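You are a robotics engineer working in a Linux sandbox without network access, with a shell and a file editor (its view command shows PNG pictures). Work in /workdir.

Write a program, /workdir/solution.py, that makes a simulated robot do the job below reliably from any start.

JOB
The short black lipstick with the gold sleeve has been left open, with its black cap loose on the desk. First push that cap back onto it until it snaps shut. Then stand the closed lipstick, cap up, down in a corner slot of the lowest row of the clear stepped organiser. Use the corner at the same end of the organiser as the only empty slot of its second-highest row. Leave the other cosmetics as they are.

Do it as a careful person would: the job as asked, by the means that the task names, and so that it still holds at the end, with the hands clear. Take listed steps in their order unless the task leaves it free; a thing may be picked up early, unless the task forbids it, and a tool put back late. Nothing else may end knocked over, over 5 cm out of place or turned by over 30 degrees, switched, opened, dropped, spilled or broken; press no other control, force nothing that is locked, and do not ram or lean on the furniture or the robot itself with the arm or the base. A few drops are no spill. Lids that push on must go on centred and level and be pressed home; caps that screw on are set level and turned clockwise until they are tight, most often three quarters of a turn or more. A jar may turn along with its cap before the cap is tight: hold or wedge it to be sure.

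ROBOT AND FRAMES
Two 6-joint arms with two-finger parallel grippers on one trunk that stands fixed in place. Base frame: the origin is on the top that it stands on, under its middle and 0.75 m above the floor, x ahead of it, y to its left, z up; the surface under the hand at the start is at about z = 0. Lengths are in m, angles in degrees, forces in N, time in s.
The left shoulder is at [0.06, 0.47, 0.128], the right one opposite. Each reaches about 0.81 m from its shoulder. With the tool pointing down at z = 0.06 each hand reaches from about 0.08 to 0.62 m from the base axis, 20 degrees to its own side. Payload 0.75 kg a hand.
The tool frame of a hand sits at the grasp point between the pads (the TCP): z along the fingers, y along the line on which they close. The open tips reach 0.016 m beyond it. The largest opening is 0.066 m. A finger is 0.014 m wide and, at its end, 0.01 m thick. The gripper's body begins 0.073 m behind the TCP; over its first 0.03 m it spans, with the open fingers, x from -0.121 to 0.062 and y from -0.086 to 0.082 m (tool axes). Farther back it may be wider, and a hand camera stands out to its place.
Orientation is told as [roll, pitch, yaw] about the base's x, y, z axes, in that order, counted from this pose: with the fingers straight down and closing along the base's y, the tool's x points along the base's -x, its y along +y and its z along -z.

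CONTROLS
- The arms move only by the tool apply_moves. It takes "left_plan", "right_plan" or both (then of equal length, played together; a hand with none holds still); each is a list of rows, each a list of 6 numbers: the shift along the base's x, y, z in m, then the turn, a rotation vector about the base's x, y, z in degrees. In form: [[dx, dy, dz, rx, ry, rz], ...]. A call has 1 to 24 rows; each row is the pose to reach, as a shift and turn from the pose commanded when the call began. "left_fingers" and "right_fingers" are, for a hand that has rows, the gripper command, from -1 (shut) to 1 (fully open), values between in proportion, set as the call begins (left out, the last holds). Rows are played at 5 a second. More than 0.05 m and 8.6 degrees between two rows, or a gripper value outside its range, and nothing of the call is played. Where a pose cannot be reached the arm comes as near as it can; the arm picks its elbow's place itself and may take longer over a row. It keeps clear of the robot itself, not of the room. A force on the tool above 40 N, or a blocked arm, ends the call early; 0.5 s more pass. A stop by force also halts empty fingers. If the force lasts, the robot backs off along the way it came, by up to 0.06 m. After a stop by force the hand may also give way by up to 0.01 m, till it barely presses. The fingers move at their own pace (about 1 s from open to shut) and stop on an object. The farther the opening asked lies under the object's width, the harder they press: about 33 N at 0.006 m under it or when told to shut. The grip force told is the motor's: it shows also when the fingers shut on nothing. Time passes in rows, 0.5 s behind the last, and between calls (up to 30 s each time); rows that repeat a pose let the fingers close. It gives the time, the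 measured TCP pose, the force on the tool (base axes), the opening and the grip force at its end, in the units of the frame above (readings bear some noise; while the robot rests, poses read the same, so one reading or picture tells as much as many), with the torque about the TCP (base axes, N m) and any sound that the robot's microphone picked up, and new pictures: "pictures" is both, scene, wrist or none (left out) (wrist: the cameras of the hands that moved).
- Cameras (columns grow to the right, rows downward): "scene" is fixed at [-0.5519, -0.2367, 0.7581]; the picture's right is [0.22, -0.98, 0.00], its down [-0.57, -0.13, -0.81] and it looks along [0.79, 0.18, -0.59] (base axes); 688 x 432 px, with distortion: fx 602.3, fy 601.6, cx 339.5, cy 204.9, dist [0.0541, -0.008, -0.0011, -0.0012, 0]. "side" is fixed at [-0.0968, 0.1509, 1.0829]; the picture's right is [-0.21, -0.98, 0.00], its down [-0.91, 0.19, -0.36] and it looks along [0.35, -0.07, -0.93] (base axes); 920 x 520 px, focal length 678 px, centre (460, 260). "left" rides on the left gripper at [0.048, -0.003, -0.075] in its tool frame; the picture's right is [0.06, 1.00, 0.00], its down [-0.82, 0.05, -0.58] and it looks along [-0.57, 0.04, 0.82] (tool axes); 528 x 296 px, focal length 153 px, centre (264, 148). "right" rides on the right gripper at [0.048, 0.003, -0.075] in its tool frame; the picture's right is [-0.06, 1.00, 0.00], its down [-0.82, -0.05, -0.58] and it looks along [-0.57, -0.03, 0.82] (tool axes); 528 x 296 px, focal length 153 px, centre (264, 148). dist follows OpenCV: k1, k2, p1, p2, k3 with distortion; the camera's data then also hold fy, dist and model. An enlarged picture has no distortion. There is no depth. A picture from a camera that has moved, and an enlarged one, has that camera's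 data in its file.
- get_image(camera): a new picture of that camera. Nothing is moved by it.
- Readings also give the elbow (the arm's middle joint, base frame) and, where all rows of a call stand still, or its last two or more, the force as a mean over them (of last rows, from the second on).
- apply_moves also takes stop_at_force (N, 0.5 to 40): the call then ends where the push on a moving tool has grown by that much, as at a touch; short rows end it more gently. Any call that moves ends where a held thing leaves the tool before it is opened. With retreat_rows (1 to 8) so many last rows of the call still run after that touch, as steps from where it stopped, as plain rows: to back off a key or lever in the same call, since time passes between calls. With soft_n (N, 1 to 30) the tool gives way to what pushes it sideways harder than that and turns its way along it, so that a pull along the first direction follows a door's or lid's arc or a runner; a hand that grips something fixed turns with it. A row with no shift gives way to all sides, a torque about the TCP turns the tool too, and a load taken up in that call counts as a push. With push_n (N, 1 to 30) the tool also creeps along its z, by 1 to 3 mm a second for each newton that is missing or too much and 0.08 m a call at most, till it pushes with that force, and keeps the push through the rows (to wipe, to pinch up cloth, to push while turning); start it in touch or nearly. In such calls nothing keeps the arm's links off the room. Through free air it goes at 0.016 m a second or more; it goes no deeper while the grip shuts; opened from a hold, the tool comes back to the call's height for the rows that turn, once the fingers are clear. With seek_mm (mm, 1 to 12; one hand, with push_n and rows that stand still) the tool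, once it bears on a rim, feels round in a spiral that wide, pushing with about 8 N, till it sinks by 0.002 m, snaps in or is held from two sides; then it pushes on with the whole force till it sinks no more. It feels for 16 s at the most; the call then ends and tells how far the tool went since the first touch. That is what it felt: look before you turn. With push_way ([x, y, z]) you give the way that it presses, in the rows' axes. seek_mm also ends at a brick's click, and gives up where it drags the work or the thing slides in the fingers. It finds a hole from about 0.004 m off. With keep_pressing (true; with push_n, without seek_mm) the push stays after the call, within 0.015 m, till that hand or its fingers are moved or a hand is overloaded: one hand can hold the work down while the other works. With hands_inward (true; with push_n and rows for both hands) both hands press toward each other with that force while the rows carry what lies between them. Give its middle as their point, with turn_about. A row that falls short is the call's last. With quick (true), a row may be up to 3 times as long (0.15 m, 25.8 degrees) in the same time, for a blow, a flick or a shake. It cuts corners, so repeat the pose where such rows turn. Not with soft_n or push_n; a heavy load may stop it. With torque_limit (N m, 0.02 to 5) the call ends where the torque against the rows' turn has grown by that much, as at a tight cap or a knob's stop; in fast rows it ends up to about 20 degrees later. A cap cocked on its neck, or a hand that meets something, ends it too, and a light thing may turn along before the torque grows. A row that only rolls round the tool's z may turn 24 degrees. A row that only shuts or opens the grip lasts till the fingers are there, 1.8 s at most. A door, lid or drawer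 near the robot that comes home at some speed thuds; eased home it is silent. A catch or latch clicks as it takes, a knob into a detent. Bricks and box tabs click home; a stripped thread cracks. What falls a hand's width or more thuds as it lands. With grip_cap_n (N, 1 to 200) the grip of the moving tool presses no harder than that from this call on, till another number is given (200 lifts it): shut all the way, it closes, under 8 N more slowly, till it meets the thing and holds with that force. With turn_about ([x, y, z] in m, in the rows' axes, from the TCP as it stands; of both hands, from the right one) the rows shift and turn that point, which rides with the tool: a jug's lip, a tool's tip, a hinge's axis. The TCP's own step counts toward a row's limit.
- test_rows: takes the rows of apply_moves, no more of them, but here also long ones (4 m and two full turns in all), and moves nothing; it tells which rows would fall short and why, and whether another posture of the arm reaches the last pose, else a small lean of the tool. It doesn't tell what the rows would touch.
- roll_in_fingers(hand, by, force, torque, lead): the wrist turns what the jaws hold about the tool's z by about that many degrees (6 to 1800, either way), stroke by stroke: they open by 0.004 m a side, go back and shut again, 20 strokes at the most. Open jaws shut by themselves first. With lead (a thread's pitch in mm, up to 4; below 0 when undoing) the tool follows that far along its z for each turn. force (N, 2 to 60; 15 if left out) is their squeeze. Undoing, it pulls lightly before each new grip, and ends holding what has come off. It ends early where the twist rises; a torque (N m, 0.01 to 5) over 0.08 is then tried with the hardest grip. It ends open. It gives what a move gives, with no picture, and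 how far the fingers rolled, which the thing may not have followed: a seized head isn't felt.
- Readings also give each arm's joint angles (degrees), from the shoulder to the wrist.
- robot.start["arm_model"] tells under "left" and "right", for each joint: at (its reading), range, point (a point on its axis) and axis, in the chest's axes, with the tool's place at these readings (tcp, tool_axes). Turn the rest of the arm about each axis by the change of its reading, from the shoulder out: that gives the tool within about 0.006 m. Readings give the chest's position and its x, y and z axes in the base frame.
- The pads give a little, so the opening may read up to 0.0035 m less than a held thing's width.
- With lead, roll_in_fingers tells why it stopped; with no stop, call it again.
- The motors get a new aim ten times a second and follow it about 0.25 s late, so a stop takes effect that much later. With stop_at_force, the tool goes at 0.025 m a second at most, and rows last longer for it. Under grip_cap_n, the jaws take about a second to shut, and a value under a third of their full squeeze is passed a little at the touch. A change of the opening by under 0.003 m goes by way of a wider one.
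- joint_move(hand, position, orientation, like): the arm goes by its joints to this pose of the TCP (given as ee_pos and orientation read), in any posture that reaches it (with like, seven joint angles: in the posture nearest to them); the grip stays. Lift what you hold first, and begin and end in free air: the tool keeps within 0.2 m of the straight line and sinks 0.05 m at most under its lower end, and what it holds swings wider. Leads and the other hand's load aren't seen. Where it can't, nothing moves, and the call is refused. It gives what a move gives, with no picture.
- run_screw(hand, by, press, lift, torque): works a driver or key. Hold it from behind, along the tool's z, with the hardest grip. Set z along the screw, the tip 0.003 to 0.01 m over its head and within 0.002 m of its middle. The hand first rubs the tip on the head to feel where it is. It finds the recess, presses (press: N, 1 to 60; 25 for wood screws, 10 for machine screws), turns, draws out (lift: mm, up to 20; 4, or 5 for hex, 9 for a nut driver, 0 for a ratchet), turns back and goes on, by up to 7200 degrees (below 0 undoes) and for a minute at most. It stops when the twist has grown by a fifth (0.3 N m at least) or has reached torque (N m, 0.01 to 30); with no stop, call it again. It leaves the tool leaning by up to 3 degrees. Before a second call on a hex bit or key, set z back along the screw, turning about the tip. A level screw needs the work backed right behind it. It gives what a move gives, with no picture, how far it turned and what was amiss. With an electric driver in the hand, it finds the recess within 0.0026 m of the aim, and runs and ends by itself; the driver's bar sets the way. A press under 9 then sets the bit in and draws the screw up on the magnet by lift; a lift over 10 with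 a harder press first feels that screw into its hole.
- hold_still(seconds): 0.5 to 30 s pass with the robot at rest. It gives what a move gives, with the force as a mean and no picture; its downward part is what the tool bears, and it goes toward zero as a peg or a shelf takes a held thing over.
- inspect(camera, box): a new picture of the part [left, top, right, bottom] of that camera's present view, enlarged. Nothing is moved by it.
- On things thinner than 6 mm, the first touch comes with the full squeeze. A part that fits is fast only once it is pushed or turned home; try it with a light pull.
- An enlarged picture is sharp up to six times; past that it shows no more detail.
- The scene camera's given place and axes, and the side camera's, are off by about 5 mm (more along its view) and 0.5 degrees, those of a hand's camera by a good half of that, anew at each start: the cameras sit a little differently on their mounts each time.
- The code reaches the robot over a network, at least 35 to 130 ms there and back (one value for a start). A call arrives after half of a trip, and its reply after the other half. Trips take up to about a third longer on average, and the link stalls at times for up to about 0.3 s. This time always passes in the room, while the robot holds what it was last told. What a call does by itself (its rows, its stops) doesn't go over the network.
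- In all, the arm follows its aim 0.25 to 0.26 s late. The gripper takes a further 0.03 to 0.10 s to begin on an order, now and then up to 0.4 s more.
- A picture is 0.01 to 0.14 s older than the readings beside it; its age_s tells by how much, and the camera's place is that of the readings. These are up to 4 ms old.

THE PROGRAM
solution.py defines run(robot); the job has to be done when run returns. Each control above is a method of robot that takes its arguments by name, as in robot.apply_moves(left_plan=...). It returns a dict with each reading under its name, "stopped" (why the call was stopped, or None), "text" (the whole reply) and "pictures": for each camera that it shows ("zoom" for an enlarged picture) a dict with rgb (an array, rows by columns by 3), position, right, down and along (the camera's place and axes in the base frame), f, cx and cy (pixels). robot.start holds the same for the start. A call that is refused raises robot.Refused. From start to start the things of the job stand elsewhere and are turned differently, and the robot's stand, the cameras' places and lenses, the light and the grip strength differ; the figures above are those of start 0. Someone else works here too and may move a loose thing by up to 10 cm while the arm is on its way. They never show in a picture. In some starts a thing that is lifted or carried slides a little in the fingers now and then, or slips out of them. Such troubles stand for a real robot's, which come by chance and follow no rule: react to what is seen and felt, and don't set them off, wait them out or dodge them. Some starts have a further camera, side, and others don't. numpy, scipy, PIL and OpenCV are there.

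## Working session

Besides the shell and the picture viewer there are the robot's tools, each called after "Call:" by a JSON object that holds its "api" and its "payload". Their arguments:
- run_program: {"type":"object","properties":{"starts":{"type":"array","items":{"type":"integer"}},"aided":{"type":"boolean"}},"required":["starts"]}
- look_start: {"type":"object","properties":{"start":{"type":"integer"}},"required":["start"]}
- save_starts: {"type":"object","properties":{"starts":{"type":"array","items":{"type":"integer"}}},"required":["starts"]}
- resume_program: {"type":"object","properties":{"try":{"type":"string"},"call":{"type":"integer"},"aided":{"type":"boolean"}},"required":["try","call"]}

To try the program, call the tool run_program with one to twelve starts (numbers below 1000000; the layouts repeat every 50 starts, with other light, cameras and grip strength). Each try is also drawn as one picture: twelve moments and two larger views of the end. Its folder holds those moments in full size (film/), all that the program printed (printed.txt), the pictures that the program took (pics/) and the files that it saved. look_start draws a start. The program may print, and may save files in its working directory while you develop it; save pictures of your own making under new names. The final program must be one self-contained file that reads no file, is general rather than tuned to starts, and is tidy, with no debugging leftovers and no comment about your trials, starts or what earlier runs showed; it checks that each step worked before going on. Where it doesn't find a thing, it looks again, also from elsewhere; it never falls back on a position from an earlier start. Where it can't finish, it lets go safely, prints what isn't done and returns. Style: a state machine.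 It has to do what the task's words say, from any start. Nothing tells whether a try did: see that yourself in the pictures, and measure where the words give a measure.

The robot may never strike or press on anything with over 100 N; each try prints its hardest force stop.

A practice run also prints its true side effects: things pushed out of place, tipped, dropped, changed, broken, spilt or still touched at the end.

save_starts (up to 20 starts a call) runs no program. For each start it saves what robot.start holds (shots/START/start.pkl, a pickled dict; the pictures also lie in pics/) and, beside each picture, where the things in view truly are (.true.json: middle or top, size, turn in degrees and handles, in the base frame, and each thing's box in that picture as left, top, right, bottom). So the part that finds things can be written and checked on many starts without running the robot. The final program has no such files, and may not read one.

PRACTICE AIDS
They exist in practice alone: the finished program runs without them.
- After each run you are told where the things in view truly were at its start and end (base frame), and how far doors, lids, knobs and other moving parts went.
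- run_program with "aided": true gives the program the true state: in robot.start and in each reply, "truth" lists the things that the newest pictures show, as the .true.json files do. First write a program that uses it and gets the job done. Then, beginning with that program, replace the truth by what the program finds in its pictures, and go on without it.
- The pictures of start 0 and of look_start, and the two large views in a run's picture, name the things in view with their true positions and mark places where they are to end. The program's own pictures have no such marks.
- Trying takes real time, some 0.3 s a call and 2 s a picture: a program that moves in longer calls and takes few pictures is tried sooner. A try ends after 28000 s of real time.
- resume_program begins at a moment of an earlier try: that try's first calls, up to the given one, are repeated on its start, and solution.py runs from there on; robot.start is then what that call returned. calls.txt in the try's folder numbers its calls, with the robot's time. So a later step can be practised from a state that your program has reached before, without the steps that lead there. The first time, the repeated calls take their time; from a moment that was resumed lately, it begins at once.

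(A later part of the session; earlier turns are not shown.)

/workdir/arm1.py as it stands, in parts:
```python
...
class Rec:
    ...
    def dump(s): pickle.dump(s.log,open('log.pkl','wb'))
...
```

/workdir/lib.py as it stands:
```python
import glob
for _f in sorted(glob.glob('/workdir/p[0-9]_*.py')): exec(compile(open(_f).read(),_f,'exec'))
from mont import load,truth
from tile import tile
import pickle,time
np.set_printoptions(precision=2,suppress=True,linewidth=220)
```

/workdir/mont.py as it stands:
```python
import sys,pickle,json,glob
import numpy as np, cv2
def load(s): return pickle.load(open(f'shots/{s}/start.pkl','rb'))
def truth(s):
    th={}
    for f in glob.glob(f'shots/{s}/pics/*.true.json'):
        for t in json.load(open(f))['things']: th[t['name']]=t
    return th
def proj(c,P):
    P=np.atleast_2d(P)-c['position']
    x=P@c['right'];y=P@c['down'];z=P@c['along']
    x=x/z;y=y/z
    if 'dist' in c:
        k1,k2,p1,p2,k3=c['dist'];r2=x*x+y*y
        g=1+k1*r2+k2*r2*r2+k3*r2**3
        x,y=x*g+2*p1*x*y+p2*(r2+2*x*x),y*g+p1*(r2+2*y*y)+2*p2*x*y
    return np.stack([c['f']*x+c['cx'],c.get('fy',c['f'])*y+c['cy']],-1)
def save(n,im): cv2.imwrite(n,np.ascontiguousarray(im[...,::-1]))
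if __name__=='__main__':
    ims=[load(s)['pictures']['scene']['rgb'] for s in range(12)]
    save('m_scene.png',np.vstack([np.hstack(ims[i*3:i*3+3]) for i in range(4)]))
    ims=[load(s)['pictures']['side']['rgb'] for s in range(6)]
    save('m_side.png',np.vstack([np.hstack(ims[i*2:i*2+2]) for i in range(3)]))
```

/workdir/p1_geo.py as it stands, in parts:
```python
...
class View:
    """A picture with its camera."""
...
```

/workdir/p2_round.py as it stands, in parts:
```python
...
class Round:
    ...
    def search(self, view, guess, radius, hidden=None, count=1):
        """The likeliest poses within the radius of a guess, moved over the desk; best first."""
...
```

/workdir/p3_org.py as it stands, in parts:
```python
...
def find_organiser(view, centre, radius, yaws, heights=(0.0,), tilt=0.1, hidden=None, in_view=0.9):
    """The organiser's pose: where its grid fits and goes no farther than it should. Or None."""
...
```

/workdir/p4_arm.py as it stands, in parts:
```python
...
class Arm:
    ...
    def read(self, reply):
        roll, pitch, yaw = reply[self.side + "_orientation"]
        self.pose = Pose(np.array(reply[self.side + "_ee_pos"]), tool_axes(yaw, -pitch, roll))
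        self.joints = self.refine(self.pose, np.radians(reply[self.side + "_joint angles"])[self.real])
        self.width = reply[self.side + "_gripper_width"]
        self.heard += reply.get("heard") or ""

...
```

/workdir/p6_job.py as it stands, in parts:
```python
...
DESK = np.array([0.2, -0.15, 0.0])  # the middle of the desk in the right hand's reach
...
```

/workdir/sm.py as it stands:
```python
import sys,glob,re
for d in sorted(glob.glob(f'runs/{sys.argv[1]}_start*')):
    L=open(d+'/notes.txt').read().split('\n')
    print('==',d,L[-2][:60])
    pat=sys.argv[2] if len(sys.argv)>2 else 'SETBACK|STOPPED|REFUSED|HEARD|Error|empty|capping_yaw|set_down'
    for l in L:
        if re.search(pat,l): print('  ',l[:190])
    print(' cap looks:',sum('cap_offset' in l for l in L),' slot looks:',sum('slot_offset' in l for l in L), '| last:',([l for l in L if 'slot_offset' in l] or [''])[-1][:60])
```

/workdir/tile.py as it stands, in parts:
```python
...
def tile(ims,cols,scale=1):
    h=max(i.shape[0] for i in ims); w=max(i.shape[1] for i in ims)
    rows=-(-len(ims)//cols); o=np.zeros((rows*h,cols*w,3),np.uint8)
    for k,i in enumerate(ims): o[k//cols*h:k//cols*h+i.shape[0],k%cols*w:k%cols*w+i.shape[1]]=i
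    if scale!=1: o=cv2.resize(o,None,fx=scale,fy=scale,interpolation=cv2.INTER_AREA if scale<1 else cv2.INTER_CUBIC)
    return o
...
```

```bash
cd /workdir && python3 sm.py 023 'SETBACK|STOPPED|REFUSED|Error|empty|choose_slot|set_down' | cut -c1-170; echo; sed -n 1,200p runs/023_start17/notes.txt | cut -c1-170 | grep -v cap_offset | head -90
```

```text
== runs/023_start12 #76 t=97 let_go -> None 
   #1 t=1 make_way -> choose_slot 
       empty 0 1.00 0.00 0.14 0.29 0.29 0.24
   #4 t=10 choose_slot -> take_stock col 0 slot P[ 363.8 -176.6   13.3] ax[0.7 1.5] org=0.97
 cap looks: 7  slot looks: 7 | last: #70 t=83 slot_offset -> [0.6 0.4 0.4] slot P[ 354.9 -173.7  
== runs/023_start13 #76 t=108 let_go -> None 
   #4 t=11 make_way -> choose_slot 
       empty 0 1.00 0.04 0.14 0.29 0.30 0.45
   #7 t=19 choose_slot -> take_stock col 0 slot P[ 353.  -184.2    6.4] ax[2.7 0.8] org=0.92
 cap looks: 8  slot looks: 5 | last: #70 t=94 slot_offset -> [-0.2  0.3  0.8] slot P[ 353.6 -180.
== runs/023_start14 #79 t=101 let_go -> None 
   #1 t=1 make_way -> choose_slot 
       empty 0 1.00 0.16 0.32 0.29 0.00 0.00
   #5 t=12 choose_slot -> take_stock col 0 slot P[ 333.8 -184.8    0.9] ax[ 7.5 -0.3] org=0.85
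 cap looks: 8  slot looks: 6 | last: #73 t=88 slot_offset -> [-1.   0.3  0.8] slot P[ 340.6 -183.
== runs/023_start15 #86 t=118 let_go -> None 
   #4 t=12 make_way -> choose_slot 
       empty 0 0.00 0.27 0.00 0.33 0.00 0.00
       empty 0 0.00 0.19 0.14 0.21 0.00 0.00
       empty 0 1.00 0.00 0.25 0.29 0.06 0.03
   #13 t=33 choose_slot -> take_stock col 0 slot P[ 351.1 -221.6    6.9] ax[ 2.4 -0.9] org=0.96
 cap looks: 9  slot looks: 4 | last: #80 t=105 slot_offset -> [0.2 1.2 1.8] slot P[ 353.  -223.3 
== runs/023_start17 #231 t=278 let_go -> None 
   #4 t=12 make_way -> choose_slot 
       empty 0 0.71 0.44 0.29 0.38 0.00 0.00
       empty 0 0.23 0.00 0.02 0.08 0.85 0.76
   #9 t=23 choose_slot -> take_stock col 5 slot P[343.4 -59.8  -3.1] ax[0.2 1.8] org=0.68
   #91 t=119 SETBACK in lower : the lipstick would not go down into the slot | clos=0.80 org=0.84
   #127 t=157 SETBACK in lower : the lipstick would not go down into the slot | clos=0.81 org=0.83
   #163 t=196 SETBACK in lower : the lipstick would not go down into the slot | clos=0.81 org=0.82
   #199 t=234 SETBACK in lower : the lipstick would not go down into the slot | clos=0.83 org=0.82
 cap looks: 8  slot looks: 65 | last: #224 t=261 slot_offset -> [0.  1.4 1.9] slot P[358.7 -53.   
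== runs/023_start18 #78 t=106 let_go -> None 
   #1 t=1 make_way -> choose_slot 
       empty 0 1.00 0.34 0.29 0.38 0.00 0.03
   #4 t=10 choose_slot -> take_stock col 0 slot P[ 356.6 -187.5    5.6] ax[4.6 2. ] org=0.99
 cap looks: 7  slot looks: 7 | last: #72 t=91 slot_offset -> [1.1 1.  0.8] slot P[ 354.4 -185.2  
== runs/023_start19 #80 t=116 let_go -> None 
   #4 t=12 make_way -> choose_slot 
       empty 0 1.00 0.03 0.25 0.29 0.89 0.64
       empty 0 1.00 0.11 0.38 0.43 0.00 0.00
   #9 t=23 choose_slot -> take_stock col 0 slot P[ 347.9 -174.8    4.3] ax[ 5.1 -0.7] org=0.98
 cap looks: 7  slot looks: 8 | last: #74 t=102 slot_offset -> [0.4 0.5 1.9] slot P[ 350.3 -176.1 
== runs/023_start20 #71 t=93 let_go -> None 
   #1 t=1 make_way -> choose_slot 
       empty 0 1.00 0.00 0.25 0.29 0.08 0.48
   #4 t=9 choose_slot -> take_stock col 0 slot P[ 348.2 -175.7   -5.9] ax[-2.4 -1.1] org=0.93
 cap looks: 7  slot looks: 5 | last: #65 t=78 slot_offset -> [-0.1  1.1  0.8] slot P[ 348.7 -179.
== runs/023_start21 #82 t=114 let_go -> None 
   #4 t=11 make_way -> choose_slot 
       empty 0 1.00 0.03 0.29 0.37 0.58 0.48
   #7 t=21 choose_slot -> take_stock col 0 slot P[ 335.  -179.6   -2.8] ax[-0. -2.] org=0.94
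 cap looks: 7  slot looks: 7 | last: #76 t=99 slot_offset -> [0.1 1.5 1.1] slot P[ 346.3 -181.3  
== runs/023_start25 #78 t=111 let_go -> None 
   #4 t=12 make_way -> choose_slot 
       empty 0 1.00 0.00 0.28 0.38 0.24 0.25
   #7 t=22 choose_slot -> take_stock col 0 slot P[ 350.  -183.1    0.4] ax[-2.5  0.6] org=0.94
 cap looks: 9  slot looks: 5 | last: #72 t=96 slot_offset -> [-0.4  0.9 -0. ] slot P[ 346.8 -182.
== runs/023_start6 #72 t=99 let_go -> None 
   #1 t=1 make_way -> choose_slot 
       empty 0 1.00 0.04 0.44 0.25 0.36 0.28
   #4 t=10 choose_slot -> take_stock col 0 slot P[ 361.4 -180.7    3.4] ax[0.6 1.4] org=0.97
 cap looks: 7  slot looks: 5 | last: #66 t=84 slot_offset -> [-0.3 -0.5  0.4] slot P[ 353.7 -179.
== runs/023_start9 #69 t=102 let_go -> None 
   #1 t=1 make_way -> choose_slot 
       empty 0 1.00 0.18 0.29 0.38 0.00 0.00
   #5 t=12 choose_slot -> take_stock col 0 slot P[ 347.4 -171.7    3.4] ax[ 3.6 -1.4] org=0.91
 cap looks: 7  slot looks: 4 | last: #63 t=87 slot_offset -> [-0.1  0.8  1.4] slot P[ 348.6 -174.

#4 t=12 make_way -> choose_slot 
    empty 0 0.71 0.44 0.29 0.38 0.00 0.00
    empty 0 0.23 0.00 0.02 0.08 0.85 0.76
#9 t=23 choose_slot -> take_stock col 5 slot P[343.4 -59.8  -3.1] ax[0.2 1.8] org=0.68
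#11 t=23 find -> open lipstick P[ 72.  -99.1   0. ] ax[0. 0.] open=0.99
#13 t=23 capping_yaw -> 13.2 
#13 t=23 take_stock -> take_cap 
#15 t=23 find -> cap P[115.9 -47.    0. ] ax[0. 0.] cap=0.98
#16 t=23 choose_grip -> -7.5 15.0 
#18 t=30 spot -> P[143.5 -55.7   0.8] ax[-1.5  1.8] cap=0.90
#21 t=34 spot -> P[141.3 -53.9   1.8] ax[-1.9  1.8] cap=0.89
#24 t=38 spot -> P[140.6 -52.8   1.8] ax[-2.1  1.8] cap=0.94
#25 t=40 grip -> None held P[ 8.8  0.  31. ] ax[-14.8  -0. ] w=18.9 cap=0.94
#28 t=46 measure_load -> None held P[ 8.7  1.3 30.5] ax[-14.1   0.2] w=18.9 cap=0.98
#28 t=46 take_cap -> take_stock 
#30 t=46 find -> open lipstick P[ 72.1 -99.1   0. ] ax[0. 0.] open=0.98
#32 t=46 capping_yaw -> 13.1 
#32 t=46 take_stock -> bring_cap 
#34 t=50 measure_load -> None held P[ 8.6  1.3 30.6] ax[-14.2   0.1] w=18.9 cap=1.00
#35 t=50 spot -> P[  97.8 -108.4    2.4] ax[-2.   1.5] open=0.92
#37 t=53 spot -> P[  97.  -104.2    4.7] ax[-2.4  0.8] open=0.95
#37 t=53 bring_cap -> hook 
#45 t=61 hook -> slide_on 
#54 t=74 slide_on -> press 
#55 t=76 HEARD snap
#55 t=76 push -> None [  96.7 -102.8   61.3] F[-1.0, 0.96, 13.59]
#58 t=81 measure_load -> None held P[16.2  0.7 57.7] ax[-15.2   0.7] w=18.9 clos=1.00
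#58 t=81 press -> carry 
#61 t=87 measure_load -> None held P[16.4  0.8 57.9] ax[-15.5   0.5] w=18.9 clos=0.94
#62 t=87 find_slot_again -> <<run_path>.View obj col 5 slot P[355.2 -56.5   1.7] ax[3.9 3.1] org=0.92
#63 t=91 carry -> lower 
#64 t=91 slot_offset -> [ 0.5 -0.1 40.8] slot P[354.7 -55.9   1.6] ax[3.4 3.2] tilt [ 0.5 -0.1] clos=1.00 org=0.85
#66 t=93 slot_offset -> [ 1.2 -0.5 29.9] slot P[354.8 -55.8   1.5] ax[3.2 3.2] tilt [1.3 0.9] clos=0.99 org=0.81
#68 t=96 slot_offset -> [-1.1 -1.4 16.1] slot P[354.6 -54.9   2. ] ax[3.5 3. ] tilt [1.9 2.5] clos=0.99 org=0.80
#70 t=98 slot_offset -> [-0.9 -0.3  3.1] slot P[355.4 -55.1   1.2] ax[3.2 3.2] tilt [2.9 3.5] clos=0.81 org=0.80
#72 t=100 slot_offset -> [-0.7  0.7  2.7] slot P[355.7 -54.6   1.9] ax[3.4 3.1] tilt [2.7 3.5] clos=0.80 org=0.81
#74 t=102 slot_offset -> [-0.7  1.   2.7] slot P[355.7 -54.5   1.8] ax[3.4 3.1] tilt [2.6 3.5] clos=0.81 org=0.84
#76 t=104 slot_offset -> [-0.8  1.1  2.8] slot P[356.  -54.6   1.6] ax[3.4 3.1] tilt [2.7 3.5] clos=0.81 org=0.85
#78 t=106 slot_offset -> [-0.7  1.3  2.6] slot P[355.9 -54.6   1.6] ax[3.4 3.1] tilt [2.8 3.6] clos=0.82 org=0.82
#80 t=108 slot_offset -> [-0.8  1.5  2.8] slot P[356.  -54.7   1.6] ax[3.4 3.1] tilt [3.  3.7] clos=0.80 org=0.82
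#82 t=110 slot_offset -> [-0.9  1.6  2.8] slot P[355.9 -54.6   1.6] ax[3.4 3.1] tilt [2.9 3.7] clos=0.81 org=0.84
#84 t=112 slot_offset -> [-1.   1.5  2.9] slot P[355.9 -54.6   1.5] ax[3.3 3.2] tilt [3.  3.7] clos=0.81 org=0.83
#86 t=114 slot_offset -> [-1.   1.6  3. ] slot P[356.  -54.7   1.4] ax[3.3 3.2] tilt [3.1 3.6] clos=0.81 org=0.81
#88 t=115 slot_offset -> [-0.9  1.4  2.9] slot P[355.9 -54.6   1.5] ax[3.3 3.2] tilt [3.1 3.7] clos=0.80 org=0.83
#90 t=117 slot_offset -> [-1.   1.4  2.9] slot P[355.9 -54.5   1.5] ax[3.3 3.1] tilt [3.2 3.9] clos=0.80 org=0.84
#91 t=119 SETBACK in lower : the lipstick would not go down into the slot | clos=0.80 org=0.84
#95 t=124 measure_load -> None held P[16.5  1.1 57.8] ax[-15.5   0.2] w=18.9 clos=0.98
#95 t=124 recover -> take_stock 
#95 t=124 take_stock -> carry 
#97 t=126 measure_load -> None held P[16.5  1.1 57.9] ax[-15.6   0.2] w=18.9 clos=0.94
#98 t=126 find_slot_again -> <<run_path>.View obj col 5 slot P[355.9 -56.4   1.4] ax[3.4 3.2] org=0.96
#99 t=129 carry -> lower 
#100 t=129 slot_offset -> [ 0.4 -0.4 40.7] slot P[355.8 -55.8   1.3] ax[3.4 3.2] tilt [0.1 0.3] clos=0.99 org=0.84
#102 t=131 slot_offset -> [ 0.2 -2.6 30.5] slot P[355.7 -55.4   1.5] ax[3.4 3.2] tilt [0.7 1.5] clos=1.00 org=0.80
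#104 t=133 slot_offset -> [-0.5  0.  30.3] slot P[355.9 -55.4   1.9] ax[3.4 3.1] tilt [0.5 1.3] clos=0.99 org=0.85
#106 t=136 slot_offset -> [ 0.3 -0.1 17.7] slot P[355.8 -55.1   1.6] ax[3.3 3.1] tilt [1.2 2.3] clos=0.99 org=0.86
#108 t=138 slot_offset -> [-0.5 -0.1  6.6] slot P[356.  -54.7   1.4] ax[3.4 3.2] tilt [1.7 3.3] clos=0.91 org=0.81
#110 t=140 slot_offset -> [-0.3  0.9  2.6] slot P[356.1 -54.6   1.8] ax[3.4 3.1] tilt [1.8 3.5] clos=0.81 org=0.82
#112 t=142 slot_offset -> [-0.3  1.2  2.6] slot P[356.1 -54.7   1.9] ax[3.4 3.1] tilt [1.8 3.4] clos=0.82 org=0.83
#114 t=144 slot_offset -> [-0.2  1.6  2.5] slot P[356.2 -54.5   2. ] ax[3.4 3.1] tilt [1.7 3.4] clos=0.80 org=0.83
#116 t=146 slot_offset -> [-0.3  1.6  2.6] slot P[356.3 -54.6   1.9] ax[3.4 3.1] tilt [1.7 3.4] clos=0.81 org=0.83
#118 t=148 slot_offset -> [-0.3  1.5  2.5] slot P[356.3 -54.5   2. ] ax[3.4 3.1] tilt [1.6 3.4] clos=0.81 org=0.82
#120 t=149 slot_offset -> [-0.3  1.5  2.5] slot P[356.3 -54.6   2. ] ax[3.4 3.1] tilt [1.6 3.4] clos=0.81 org=0.81
#122 t=151 slot_offset -> [-0.3  1.5  2.5] slot P[356.2 -54.5   1.9] ax[3.4 3.1] tilt [1.6 3.3] clos=0.81 org=0.81
#124 t=153 slot_offset -> [-0.4  1.7  2.8] slot P[356.4 -54.4   1.7] ax[3.4 3.1] tilt [1.7 3.3] clos=0.81 org=0.83
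#126 t=155 slot_offset -> [-0.6  1.3  2.8] slot P[356.3 -54.3   1.7] ax[3.4 3.1] tilt [1.7 3.4] clos=0.81 org=0.83
#127 t=157 SETBACK in lower : the lipstick would not go down into the slot | clos=0.81 org=0.83
#131 t=162 measure_load -> None held P[16.6  1.3 57.8] ax[-15.6   0. ] w=18.9 clos=0.97
#131 t=162 recover -> take_stock 
#131 t=162 take_stock -> carry 
#133 t=164 measure_load -> None held P[16.6  1.3 57.9] ax[-15.8  -0. ] w=18.9 clos=0.94
#134 t=164 find_slot_again -> <<run_path>.View obj col 5 slot P[356.4 -56.1   1.1] ax[3.2 3.2] org=0.95
#135 t=167 carry -> lower 
#136 t=167 slot_offset -> [ 0.8 -0.6 44.3] slot P[356.5 -55.6   1.2] ax[3.4 3.3] tilt [-0.1 -0.2] clos=0.99 org=0.82
#138 t=170 slot_offset -> [ 0.1  0.7 31.3] slot P[356.4 -54.7   1.5] ax[3.4 3.1] tilt [0.5 1.1] clos=0.99 org=0.85
#140 t=172 slot_offset -> [ 0.3 -0.2 18. ] slot P[356.5 -54.4   1.9] ax[3.4 3. ] tilt [1.2 2.2] clos=0.99 org=0.84
#142 t=175 slot_offset -> [-1.  -1.1  6.1] slot P[357.1 -54.    1.4] ax[3.3 3.2] tilt [2.1 3.2] clos=0.87 org=0.82
#144 t=177 slot_offset -> [-0.5  0.6  2.7] slot P[357.4 -53.7   1.6] ax[3.4 3.1] tilt [2.1 3.4] clos=0.81 org=0.83
#146 t=179 slot_offset -> [-0.4  0.9  2.5] slot P[357.4 -53.6   1.7] ax[3.4 3.1] tilt [2.  3.4] clos=0.81 org=0.81
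#148 t=181 slot_offset -> [-0.3  1.   2.4] slot P[357.4 -53.6   1.8] ax[3.4 3. ] tilt [2.  3.3] clos=0.81 org=0.83
#150 t=182 slot_offset -> [-0.5  1.2  2.7] slot P[357.7 -53.6   1.6] ax[3.4 3.1] tilt [2.1 3.3] clos=0.81 org=0.81
#152 t=184 slot_offset -> [-0.4  1.4  2.6] slot P[357.3 -53.4   1.5] ax[3.4 3.1] tilt [2.1 3.2] clos=0.82 org=0.81
#154 t=186 slot_offset -> [-0.4  1.5  2.6] slot P[357.2 -53.3   1.6] ax[3.4 3. ] tilt [2.  3.2] clos=0.81 org=0.82
#156 t=188 slot_offset -> [-0.5  1.5  2.8] slot P[357.4 -53.3   1.5] ax[3.4 3.1] tilt [2.2 3.2] clos=0.80 org=0.84
#158 t=190 slot_offset -> [-1.3  0.6  2.9] slot P[357.5 -53.3   1.6] ax[3.4 3.1] tilt [2.2 3.4] clos=0.88 org=0.84
#160 t=192 slot_offset -> [-0.7  1.1  2.8] slot P[357.4 -53.3   1.8] ax[3.4 3. ] tilt [2.3 3.4] clos=0.84 org=0.83
#162 t=194 slot_offset -> [-0.5  1.4  2.6] slot P[357.7 -53.6   1.7] ax[3.4 3.1] tilt [2.2 3.2] clos=0.81 org=0.82
#163 t=196 SETBACK in lower : the lipstick would not go down into the slot | clos=0.81 org=0.82
#167 t=201 measure_load -> None held P[16.7  1.3 57.7] ax[-15.7  -0. ] w=18.9 clos=0.98
#167 t=201 recover -> take_stock 
```

View /workdir/runs/023_start17/fits0.png

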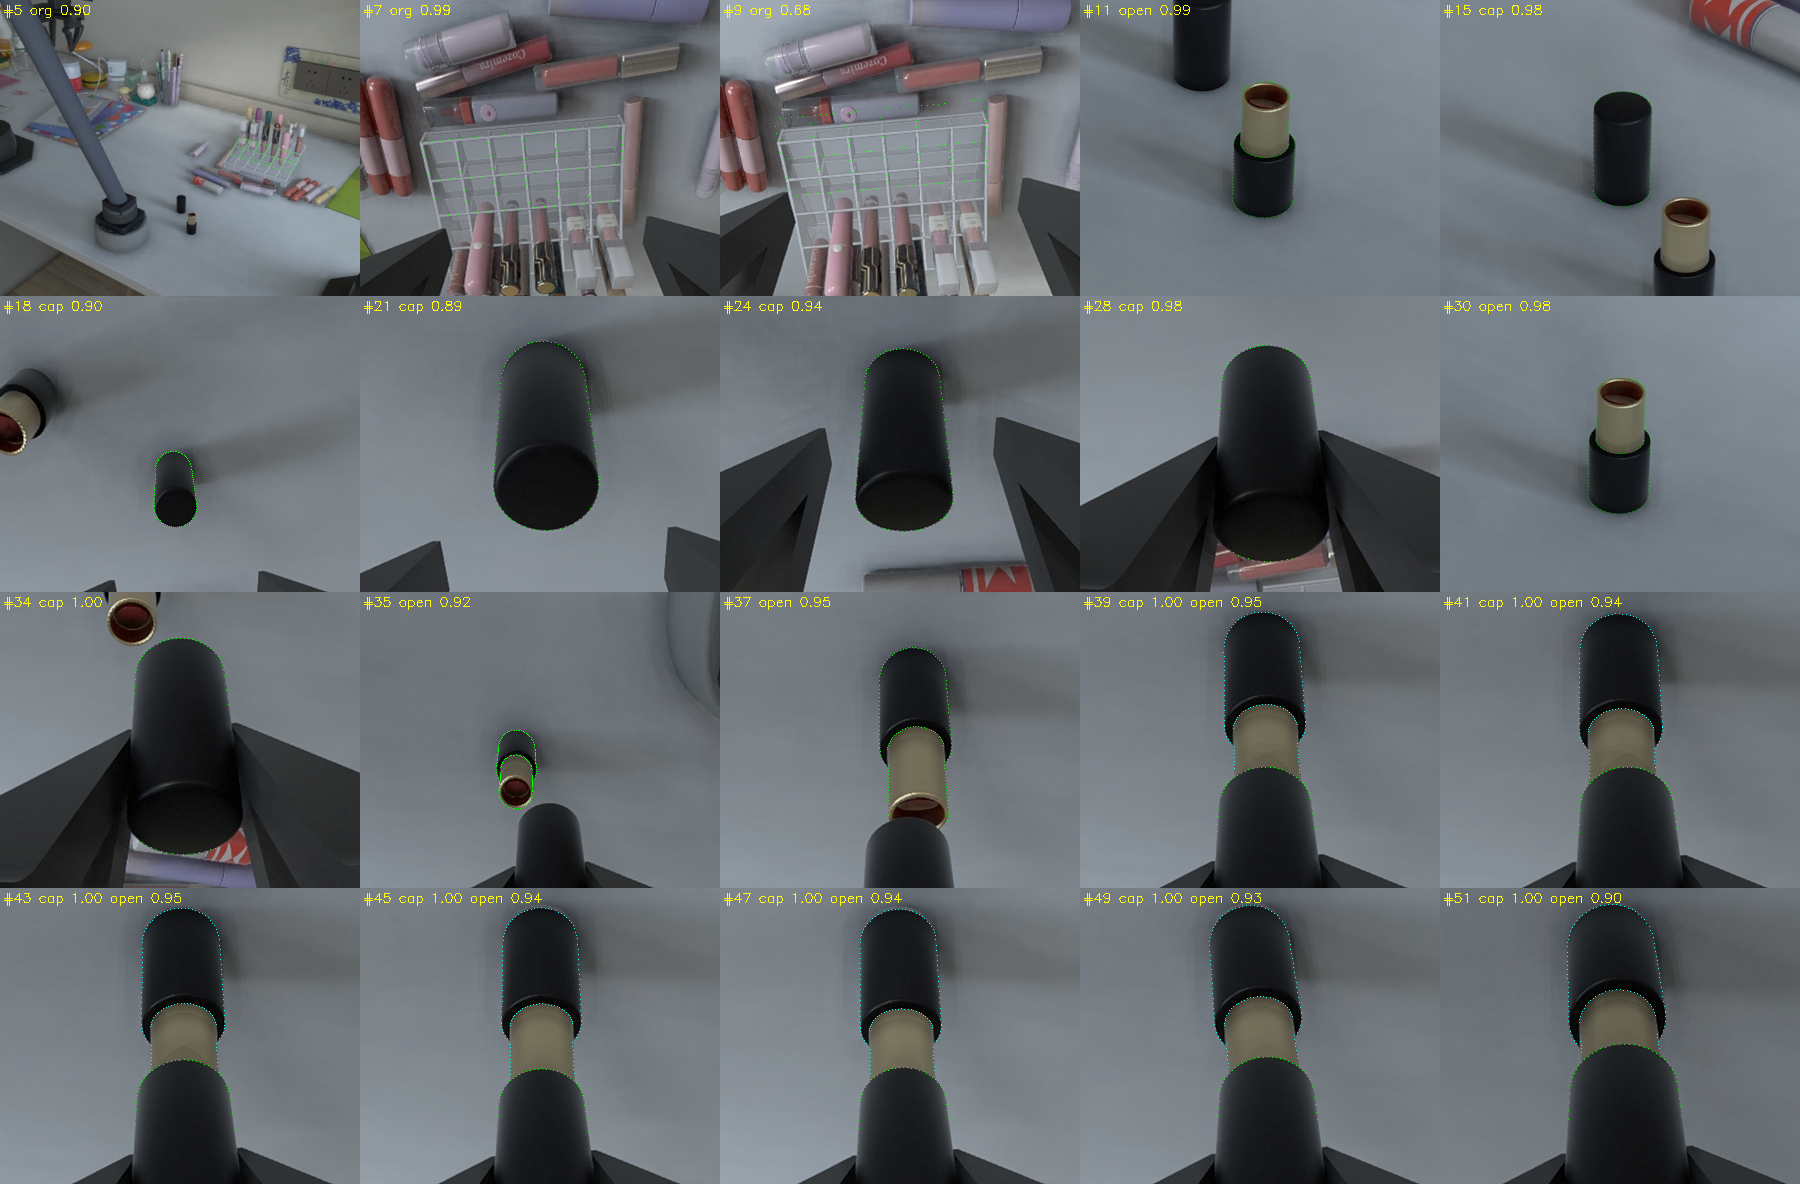

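```bash
cd /workdir && cat > o2.py <<'E'
from lib import *
import glob,re
# collect close organiser views
out=[]
for d in sorted(glob.glob('runs/0*_start*')):
    try: L=pickle.load(open(d+'/log.pkl','rb')); notes=open(d+'/notes.txt').read()
    except Exception as e: continue
    m=re.search(r'#(\d+) t=\d+ choose_slot',notes)
    if not m: continue
    n=int(m.group(1))
    for i,(nm,k,o) in enumerate(L[:n+1]):
        if nm=='inspect' and k['camera']=='right':
            tr=[t for t in L[0][2].get('truth',[]) if 'slot' in str(t.get('name',''))]
            out.append((d,i,o['pictures']['zoom'],k['box']))
print(len(out))
pickle.dump(out,open('orgviews.pkl','wb'))
for d,i,p,b in out: print(d,i,b,np.array(p['position'])*1000,np.array(p['along']))
E
python3 o2.py; cat tile.py
```

```text
36
runs/018_start0 4 [128, 7, 400, 159] [ 258.9 -125.   253.8] [ 0.76 -0.04 -0.65]
runs/019_start16 4 [127, 7, 398, 159] [ 243.6 -106.9  251.6] [ 0.76 -0.04 -0.65]
runs/019_start23 7 [131, 9, 400, 160] [ 196.4 -189.1  257.4] [ 0.76 -0.   -0.65]
runs/019_start24 4 [129, 8, 399, 159] [ 257.8 -171.5  257.9] [ 0.76  0.   -0.65]
runs/019_start3 7 [128, 8, 398, 159] [ 199.8 -116.   261.9] [ 0.76 -0.04 -0.65]
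runs/019_start35 4 [128, 7, 399, 159] [ 198.3 -116.2  255.6] [ 0.76 -0.04 -0.65]
runs/019_start38 7 [126, 7, 396, 158] [ 203.5 -108.9  261.8] [ 0.76 -0.03 -0.65]
runs/021_start22 7 [126, 6, 397, 158] [ 249.1 -157.5  251.4] [ 0.76 -0.04 -0.65]
runs/021_start23 7 [130, 9, 399, 159] [ 196.4 -188.8  257.8] [ 0.76  0.   -0.65]
runs/021_start24 4 [129, 7, 400, 159] [ 257.9 -171.2  257.9] [ 0.76 -0.   -0.65]
runs/021_start3 7 [128, 8, 398, 159] [ 199.7 -116.5  261.6] [ 0.76 -0.03 -0.64]
runs/022_start1 4 [127, 8, 397, 159] [ 242.8 -100.7  260.3] [ 0.76 -0.04 -0.65]
runs/022_start10 4 [128, 8, 398, 159] [ 246.2 -162.9  257.8] [ 0.76 -0.04 -0.65]
runs/022_start11 4 [127, 8, 398, 160] [ 248.5 -110.8  258.2] [ 0.76 -0.04 -0.64]
runs/022_start2 8 [128, 7, 398, 158] [ 254.8 -108.   264.2] [ 0.76 -0.04 -0.64]
runs/022_start4 4 [128, 8, 398, 159] [ 241.9 -107.8  255.7] [ 0.76 -0.04 -0.65]
runs/022_start5 7 [130, 8, 400, 159] [ 267.1 -105.1  259.6] [ 0.76 -0.04 -0.65]
runs/022_start7 4 [128, 7, 399, 158] [203.8 -99.9 262.5] [ 0.76 -0.04 -0.64]
runs/022_start7 6 [146, 40, 378, 170] [163.8 -98.9 263.9] [ 0.77 -0.03 -0.64]
runs/022_start8 4 [130, 8, 399, 158] [ 257.6 -165.6  262. ] [ 0.76 -0.   -0.65]
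runs/023_start12 4 [128, 8, 398, 159] [ 249.4 -101.7  257.2] [ 0.76 -0.04 -0.65]
runs/023_start13 7 [128, 8, 399, 160] [ 249.2 -106.9  258.7] [ 0.76 -0.04 -0.65]
runs/023_start14 5 [129, 8, 399, 159] [ 247.4 -107.6  251.1] [ 0.76 -0.04 -0.65]
runs/023_start15 8 [128, 7, 399, 159] [ 254.6 -164.1  263.3] [ 0.76 -0.04 -0.65]
runs/023_start15 10 [145, 38, 377, 168] [ 216.2 -163.5  267.1] [ 0.77 -0.03 -0.64]
runs/023_start15 13 [128, 7, 398, 158] [ 252.3 -155.1  266.1] [ 0.76 -0.04 -0.64]
runs/023_start17 7 [127, 7, 398, 159] [ 241.5 -103.9  249.9] [ 0.76 -0.04 -0.65]
runs/023_start17 9 [148, 40, 379, 170] [ 202.  -104.7  251.2] [ 0.77 -0.04 -0.64]
runs/023_start18 4 [128, 8, 398, 159] [ 242.6 -108.7  254.5] [ 0.76 -0.04 -0.65]
runs/023_start19 7 [128, 7, 400, 159] [ 259.6 -111.9  261. ] [ 0.76 -0.04 -0.65]
runs/023_start19 9 [148, 41, 378, 170] [ 219.9 -110.8  262.2] [ 0.76 -0.03 -0.64]
runs/023_start20 4 [127, 8, 397, 159] [249.1 -99.  257.2] [ 0.76 -0.04 -0.65]
runs/023_start21 7 [127, 9, 398, 160] [ 263.  -106.5  261.9] [ 0.76 -0.04 -0.65]
runs/023_start25 7 [127, 8, 397, 159] [ 257.2 -106.3  258.8] [ 0.76 -0.04 -0.65]
runs/023_start6 4 [126, 6, 399, 159] [ 257.1 -102.8  262.6] [ 0.76 -0.04 -0.64]
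runs/023_start9 5 [127, 8, 398, 160] [ 244.1 -119.9  254.1] [ 0.76 -0.04 -0.65]
import sys,cv2,numpy as np
def tile(ims,cols,scale=1):
    h=max(i.shape[0] for i in ims); w=max(i.shape[1] for i in ims)
    rows=-(-len(ims)//cols); o=np.zeros((rows*h,cols*w,3),np.uint8)
    for k,i in enumerate(ims): o[k//cols*h:k//cols*h+i.shape[0],k%cols*w:k%cols*w+i.shape[1]]=i
    if scale!=1: o=cv2.resize(o,None,fx=scale,fy=scale,interpolation=cv2.INTER_AREA if scale<1 else cv2.INTER_CUBIC)
    return o
if __name__=='__main__':
    cols=int(sys.argv[1]); sc=float(sys.argv[2])
    cv2.imwrite('/workdir/t.png',tile([cv2.imread(f) for f in sys.argv[3:]],cols,sc))
```

```bash
cd /workdir && cat > o3.py <<'E'
from lib import *
V=pickle.load(open('orgviews.pkl','rb'))
ims=[]
for k in (26,27,23,24,29,30):
    d,i,p,b=V[k]
    im=np.asarray(p['rgb'])[...,::-1].copy()
    im=cv2.resize(im,None,fx=1.7,fy=1.7,interpolation=cv2.INTER_CUBIC)
    cv2.putText(im,d[5:]+' #%d'%i,(5,20),0,.6,(0,255,255))
    ims.append(im)
cv2.imwrite('t.png',tile(ims,2))
print(np.asarray(p['rgb']).shape)
E
python3 o3.py
```

```text
(296, 528, 3)
```

View /workdir/t.png

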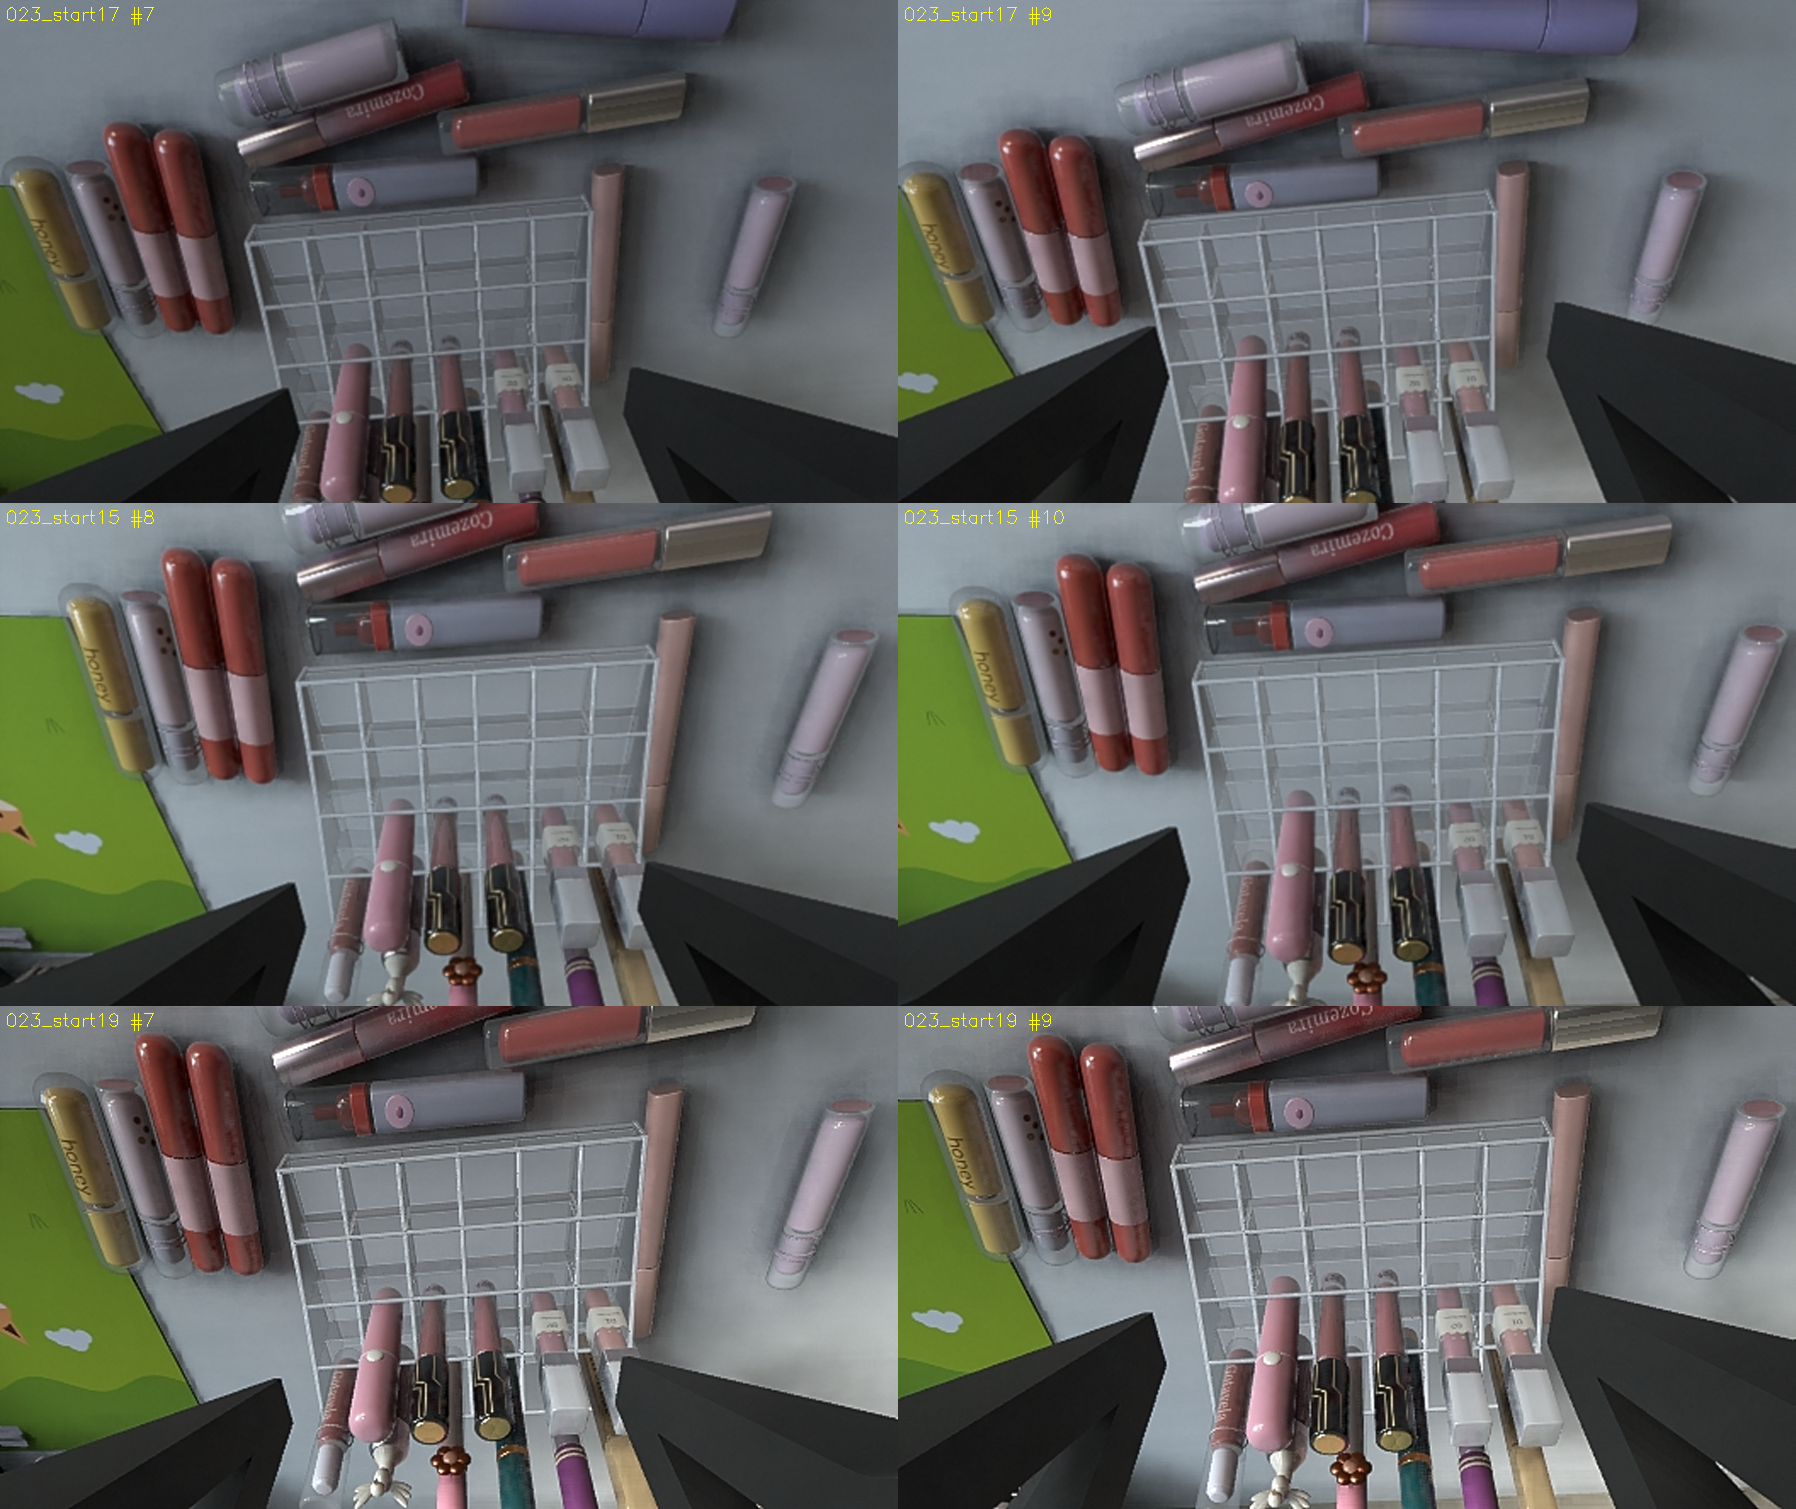

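```bash
cd /workdir && cat > o4.py <<'E'
from lib import *
import re
V=pickle.load(open('orgviews.pkl','rb'))
roughs={}
out=[]
for k,(d,i,p,b) in enumerate(V):
    L=pickle.load(open(d+'/log.pkl','rb'))
    # the last wide picture before
    for j in range(i,-1,-1):
        nm,kw,o=L[j]
        if nm=='get_image':
            view=View(o['pictures'][kw['camera']])
            rough=find_organiser(view, DESK + [0.1, 0, 0], 0.3, range(0, 360, 3))
            if rough: break
    out.append((d,i,p,rough,kw['camera']))
    print(k,d,i,kw['camera'],rough.p*1000,rough.heading,flush=True)
pickle.dump([(d,i,p,(r.p,r.R),c) for d,i,p,r,c in out],open('orgviews2.pkl','wb'))
E
time python3 o4.py
```

```text
0 runs/018_start0 4 scene [ 343.76 -127.46   -3.63] 0.007932687529867045
1 runs/019_start16 4 scene [ 328.01 -110.92   -6.62] 0.006121874376390528
2 runs/019_start23 7 scene [ 282.28 -185.24   -0.33] 2.9760146660587967
3 runs/019_start24 4 scene [ 343.23 -168.2    -0.36] 2.986052095396098
4 runs/019_start3 7 scene [ 285.4  -118.76    3.41] 0.06304624226700568
5 runs/019_start35 4 scene [ 283.02 -118.45   -3.05] 0.002131117483057602
6 runs/019_start38 7 scene [ 289.32 -112.94    2.85] 0.0049356698259680485
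7 runs/021_start22 7 scene [ 333.15 -161.6    -8.1 ] 0.00040382363390922826
8 runs/021_start23 7 scene [ 282.3  -185.24   -0.36] 2.9760270865074956
9 runs/021_start24 4 scene [ 343.23 -168.2    -0.36] 2.9860560298380516
10 runs/021_start3 7 scene [ 285.4  -118.76    3.42] 0.06301685334986944
11 runs/022_start1 4 scene [ 327.78 -104.34    1.8 ] 0.016923621206348875
12 runs/022_start10 4 scene [ 331.55 -166.85    0.32] 0.002995292893490142
13 runs/022_start11 4 scene [ 334.51 -114.7     0.37] 0.01075487366455906
14 runs/022_start2 8 scene [ 339.9  -110.53    5.26] -0.006572027887662918
15 runs/022_start4 4 scene [ 327.88 -110.43   -2.75] 0.0019810933014124343
16 runs/022_start5 7 scene [ 353.45 -106.99    1.9 ] 0.006339051751892325
17 runs/022_start7 4 scene [ 289.41 -102.98    4.6 ] 0.009554577983749948
18 runs/022_start7 6 scene [ 289.41 -102.98    4.6 ] 0.009554577983749948
19 runs/022_start8 4 scene [ 343.69 -162.89    1.89] 2.9907464863473816
20 runs/023_start12 4 scene [ 335.12 -105.23   -1.13] 0.005937014375656737
21 runs/023_start13 7 scene [ 334.41 -109.23    1.02] 0.002017810111191133
22 runs/023_start14 5 scene [ 333.9  -109.14   -7.02] 0.027473070681768987
23 runs/023_start15 8 side [ 340.   -166.55    5.35] 0.03938026893049604
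24 runs/023_start15 10 side [ 340.   -166.55    5.35] 0.03938026893049604
25 runs/023_start15 13 right [ 338.31 -157.25    5.27] -0.0046838754820992135
26 runs/023_start17 7 scene [ 326.67 -107.53   -8.13] -0.007897319716463813
27 runs/023_start17 9 scene [ 326.67 -107.53   -8.13] -0.007897319716463813
28 runs/023_start18 4 scene [ 328.54 -111.42   -2.98] 0.010846783532697154
29 runs/023_start19 7 scene [ 344.45 -114.59    3.4 ] -0.004955702272576356
30 runs/023_start19 9 scene [ 344.45 -114.59    3.4 ] -0.004955702272576356
31 runs/023_start20 4 scene [ 334.39 -101.6    -1.7 ] 0.0037111911668618407
32 runs/023_start21 7 scene [ 348.54 -110.56    4.92] -0.001210927566585936
33 runs/023_start25 7 scene [ 341.95 -110.62    0.78] -0.002162137177140195
34 runs/023_start6 4 scene [ 341.17 -106.55    5.18] 0.0015916192296308775
35 runs/023_start9 5 scene [ 329.23 -123.55   -3.83] -0.009215565408846037
real	2m14.984s
user	1m58.786s
sys	0m18.246s
```

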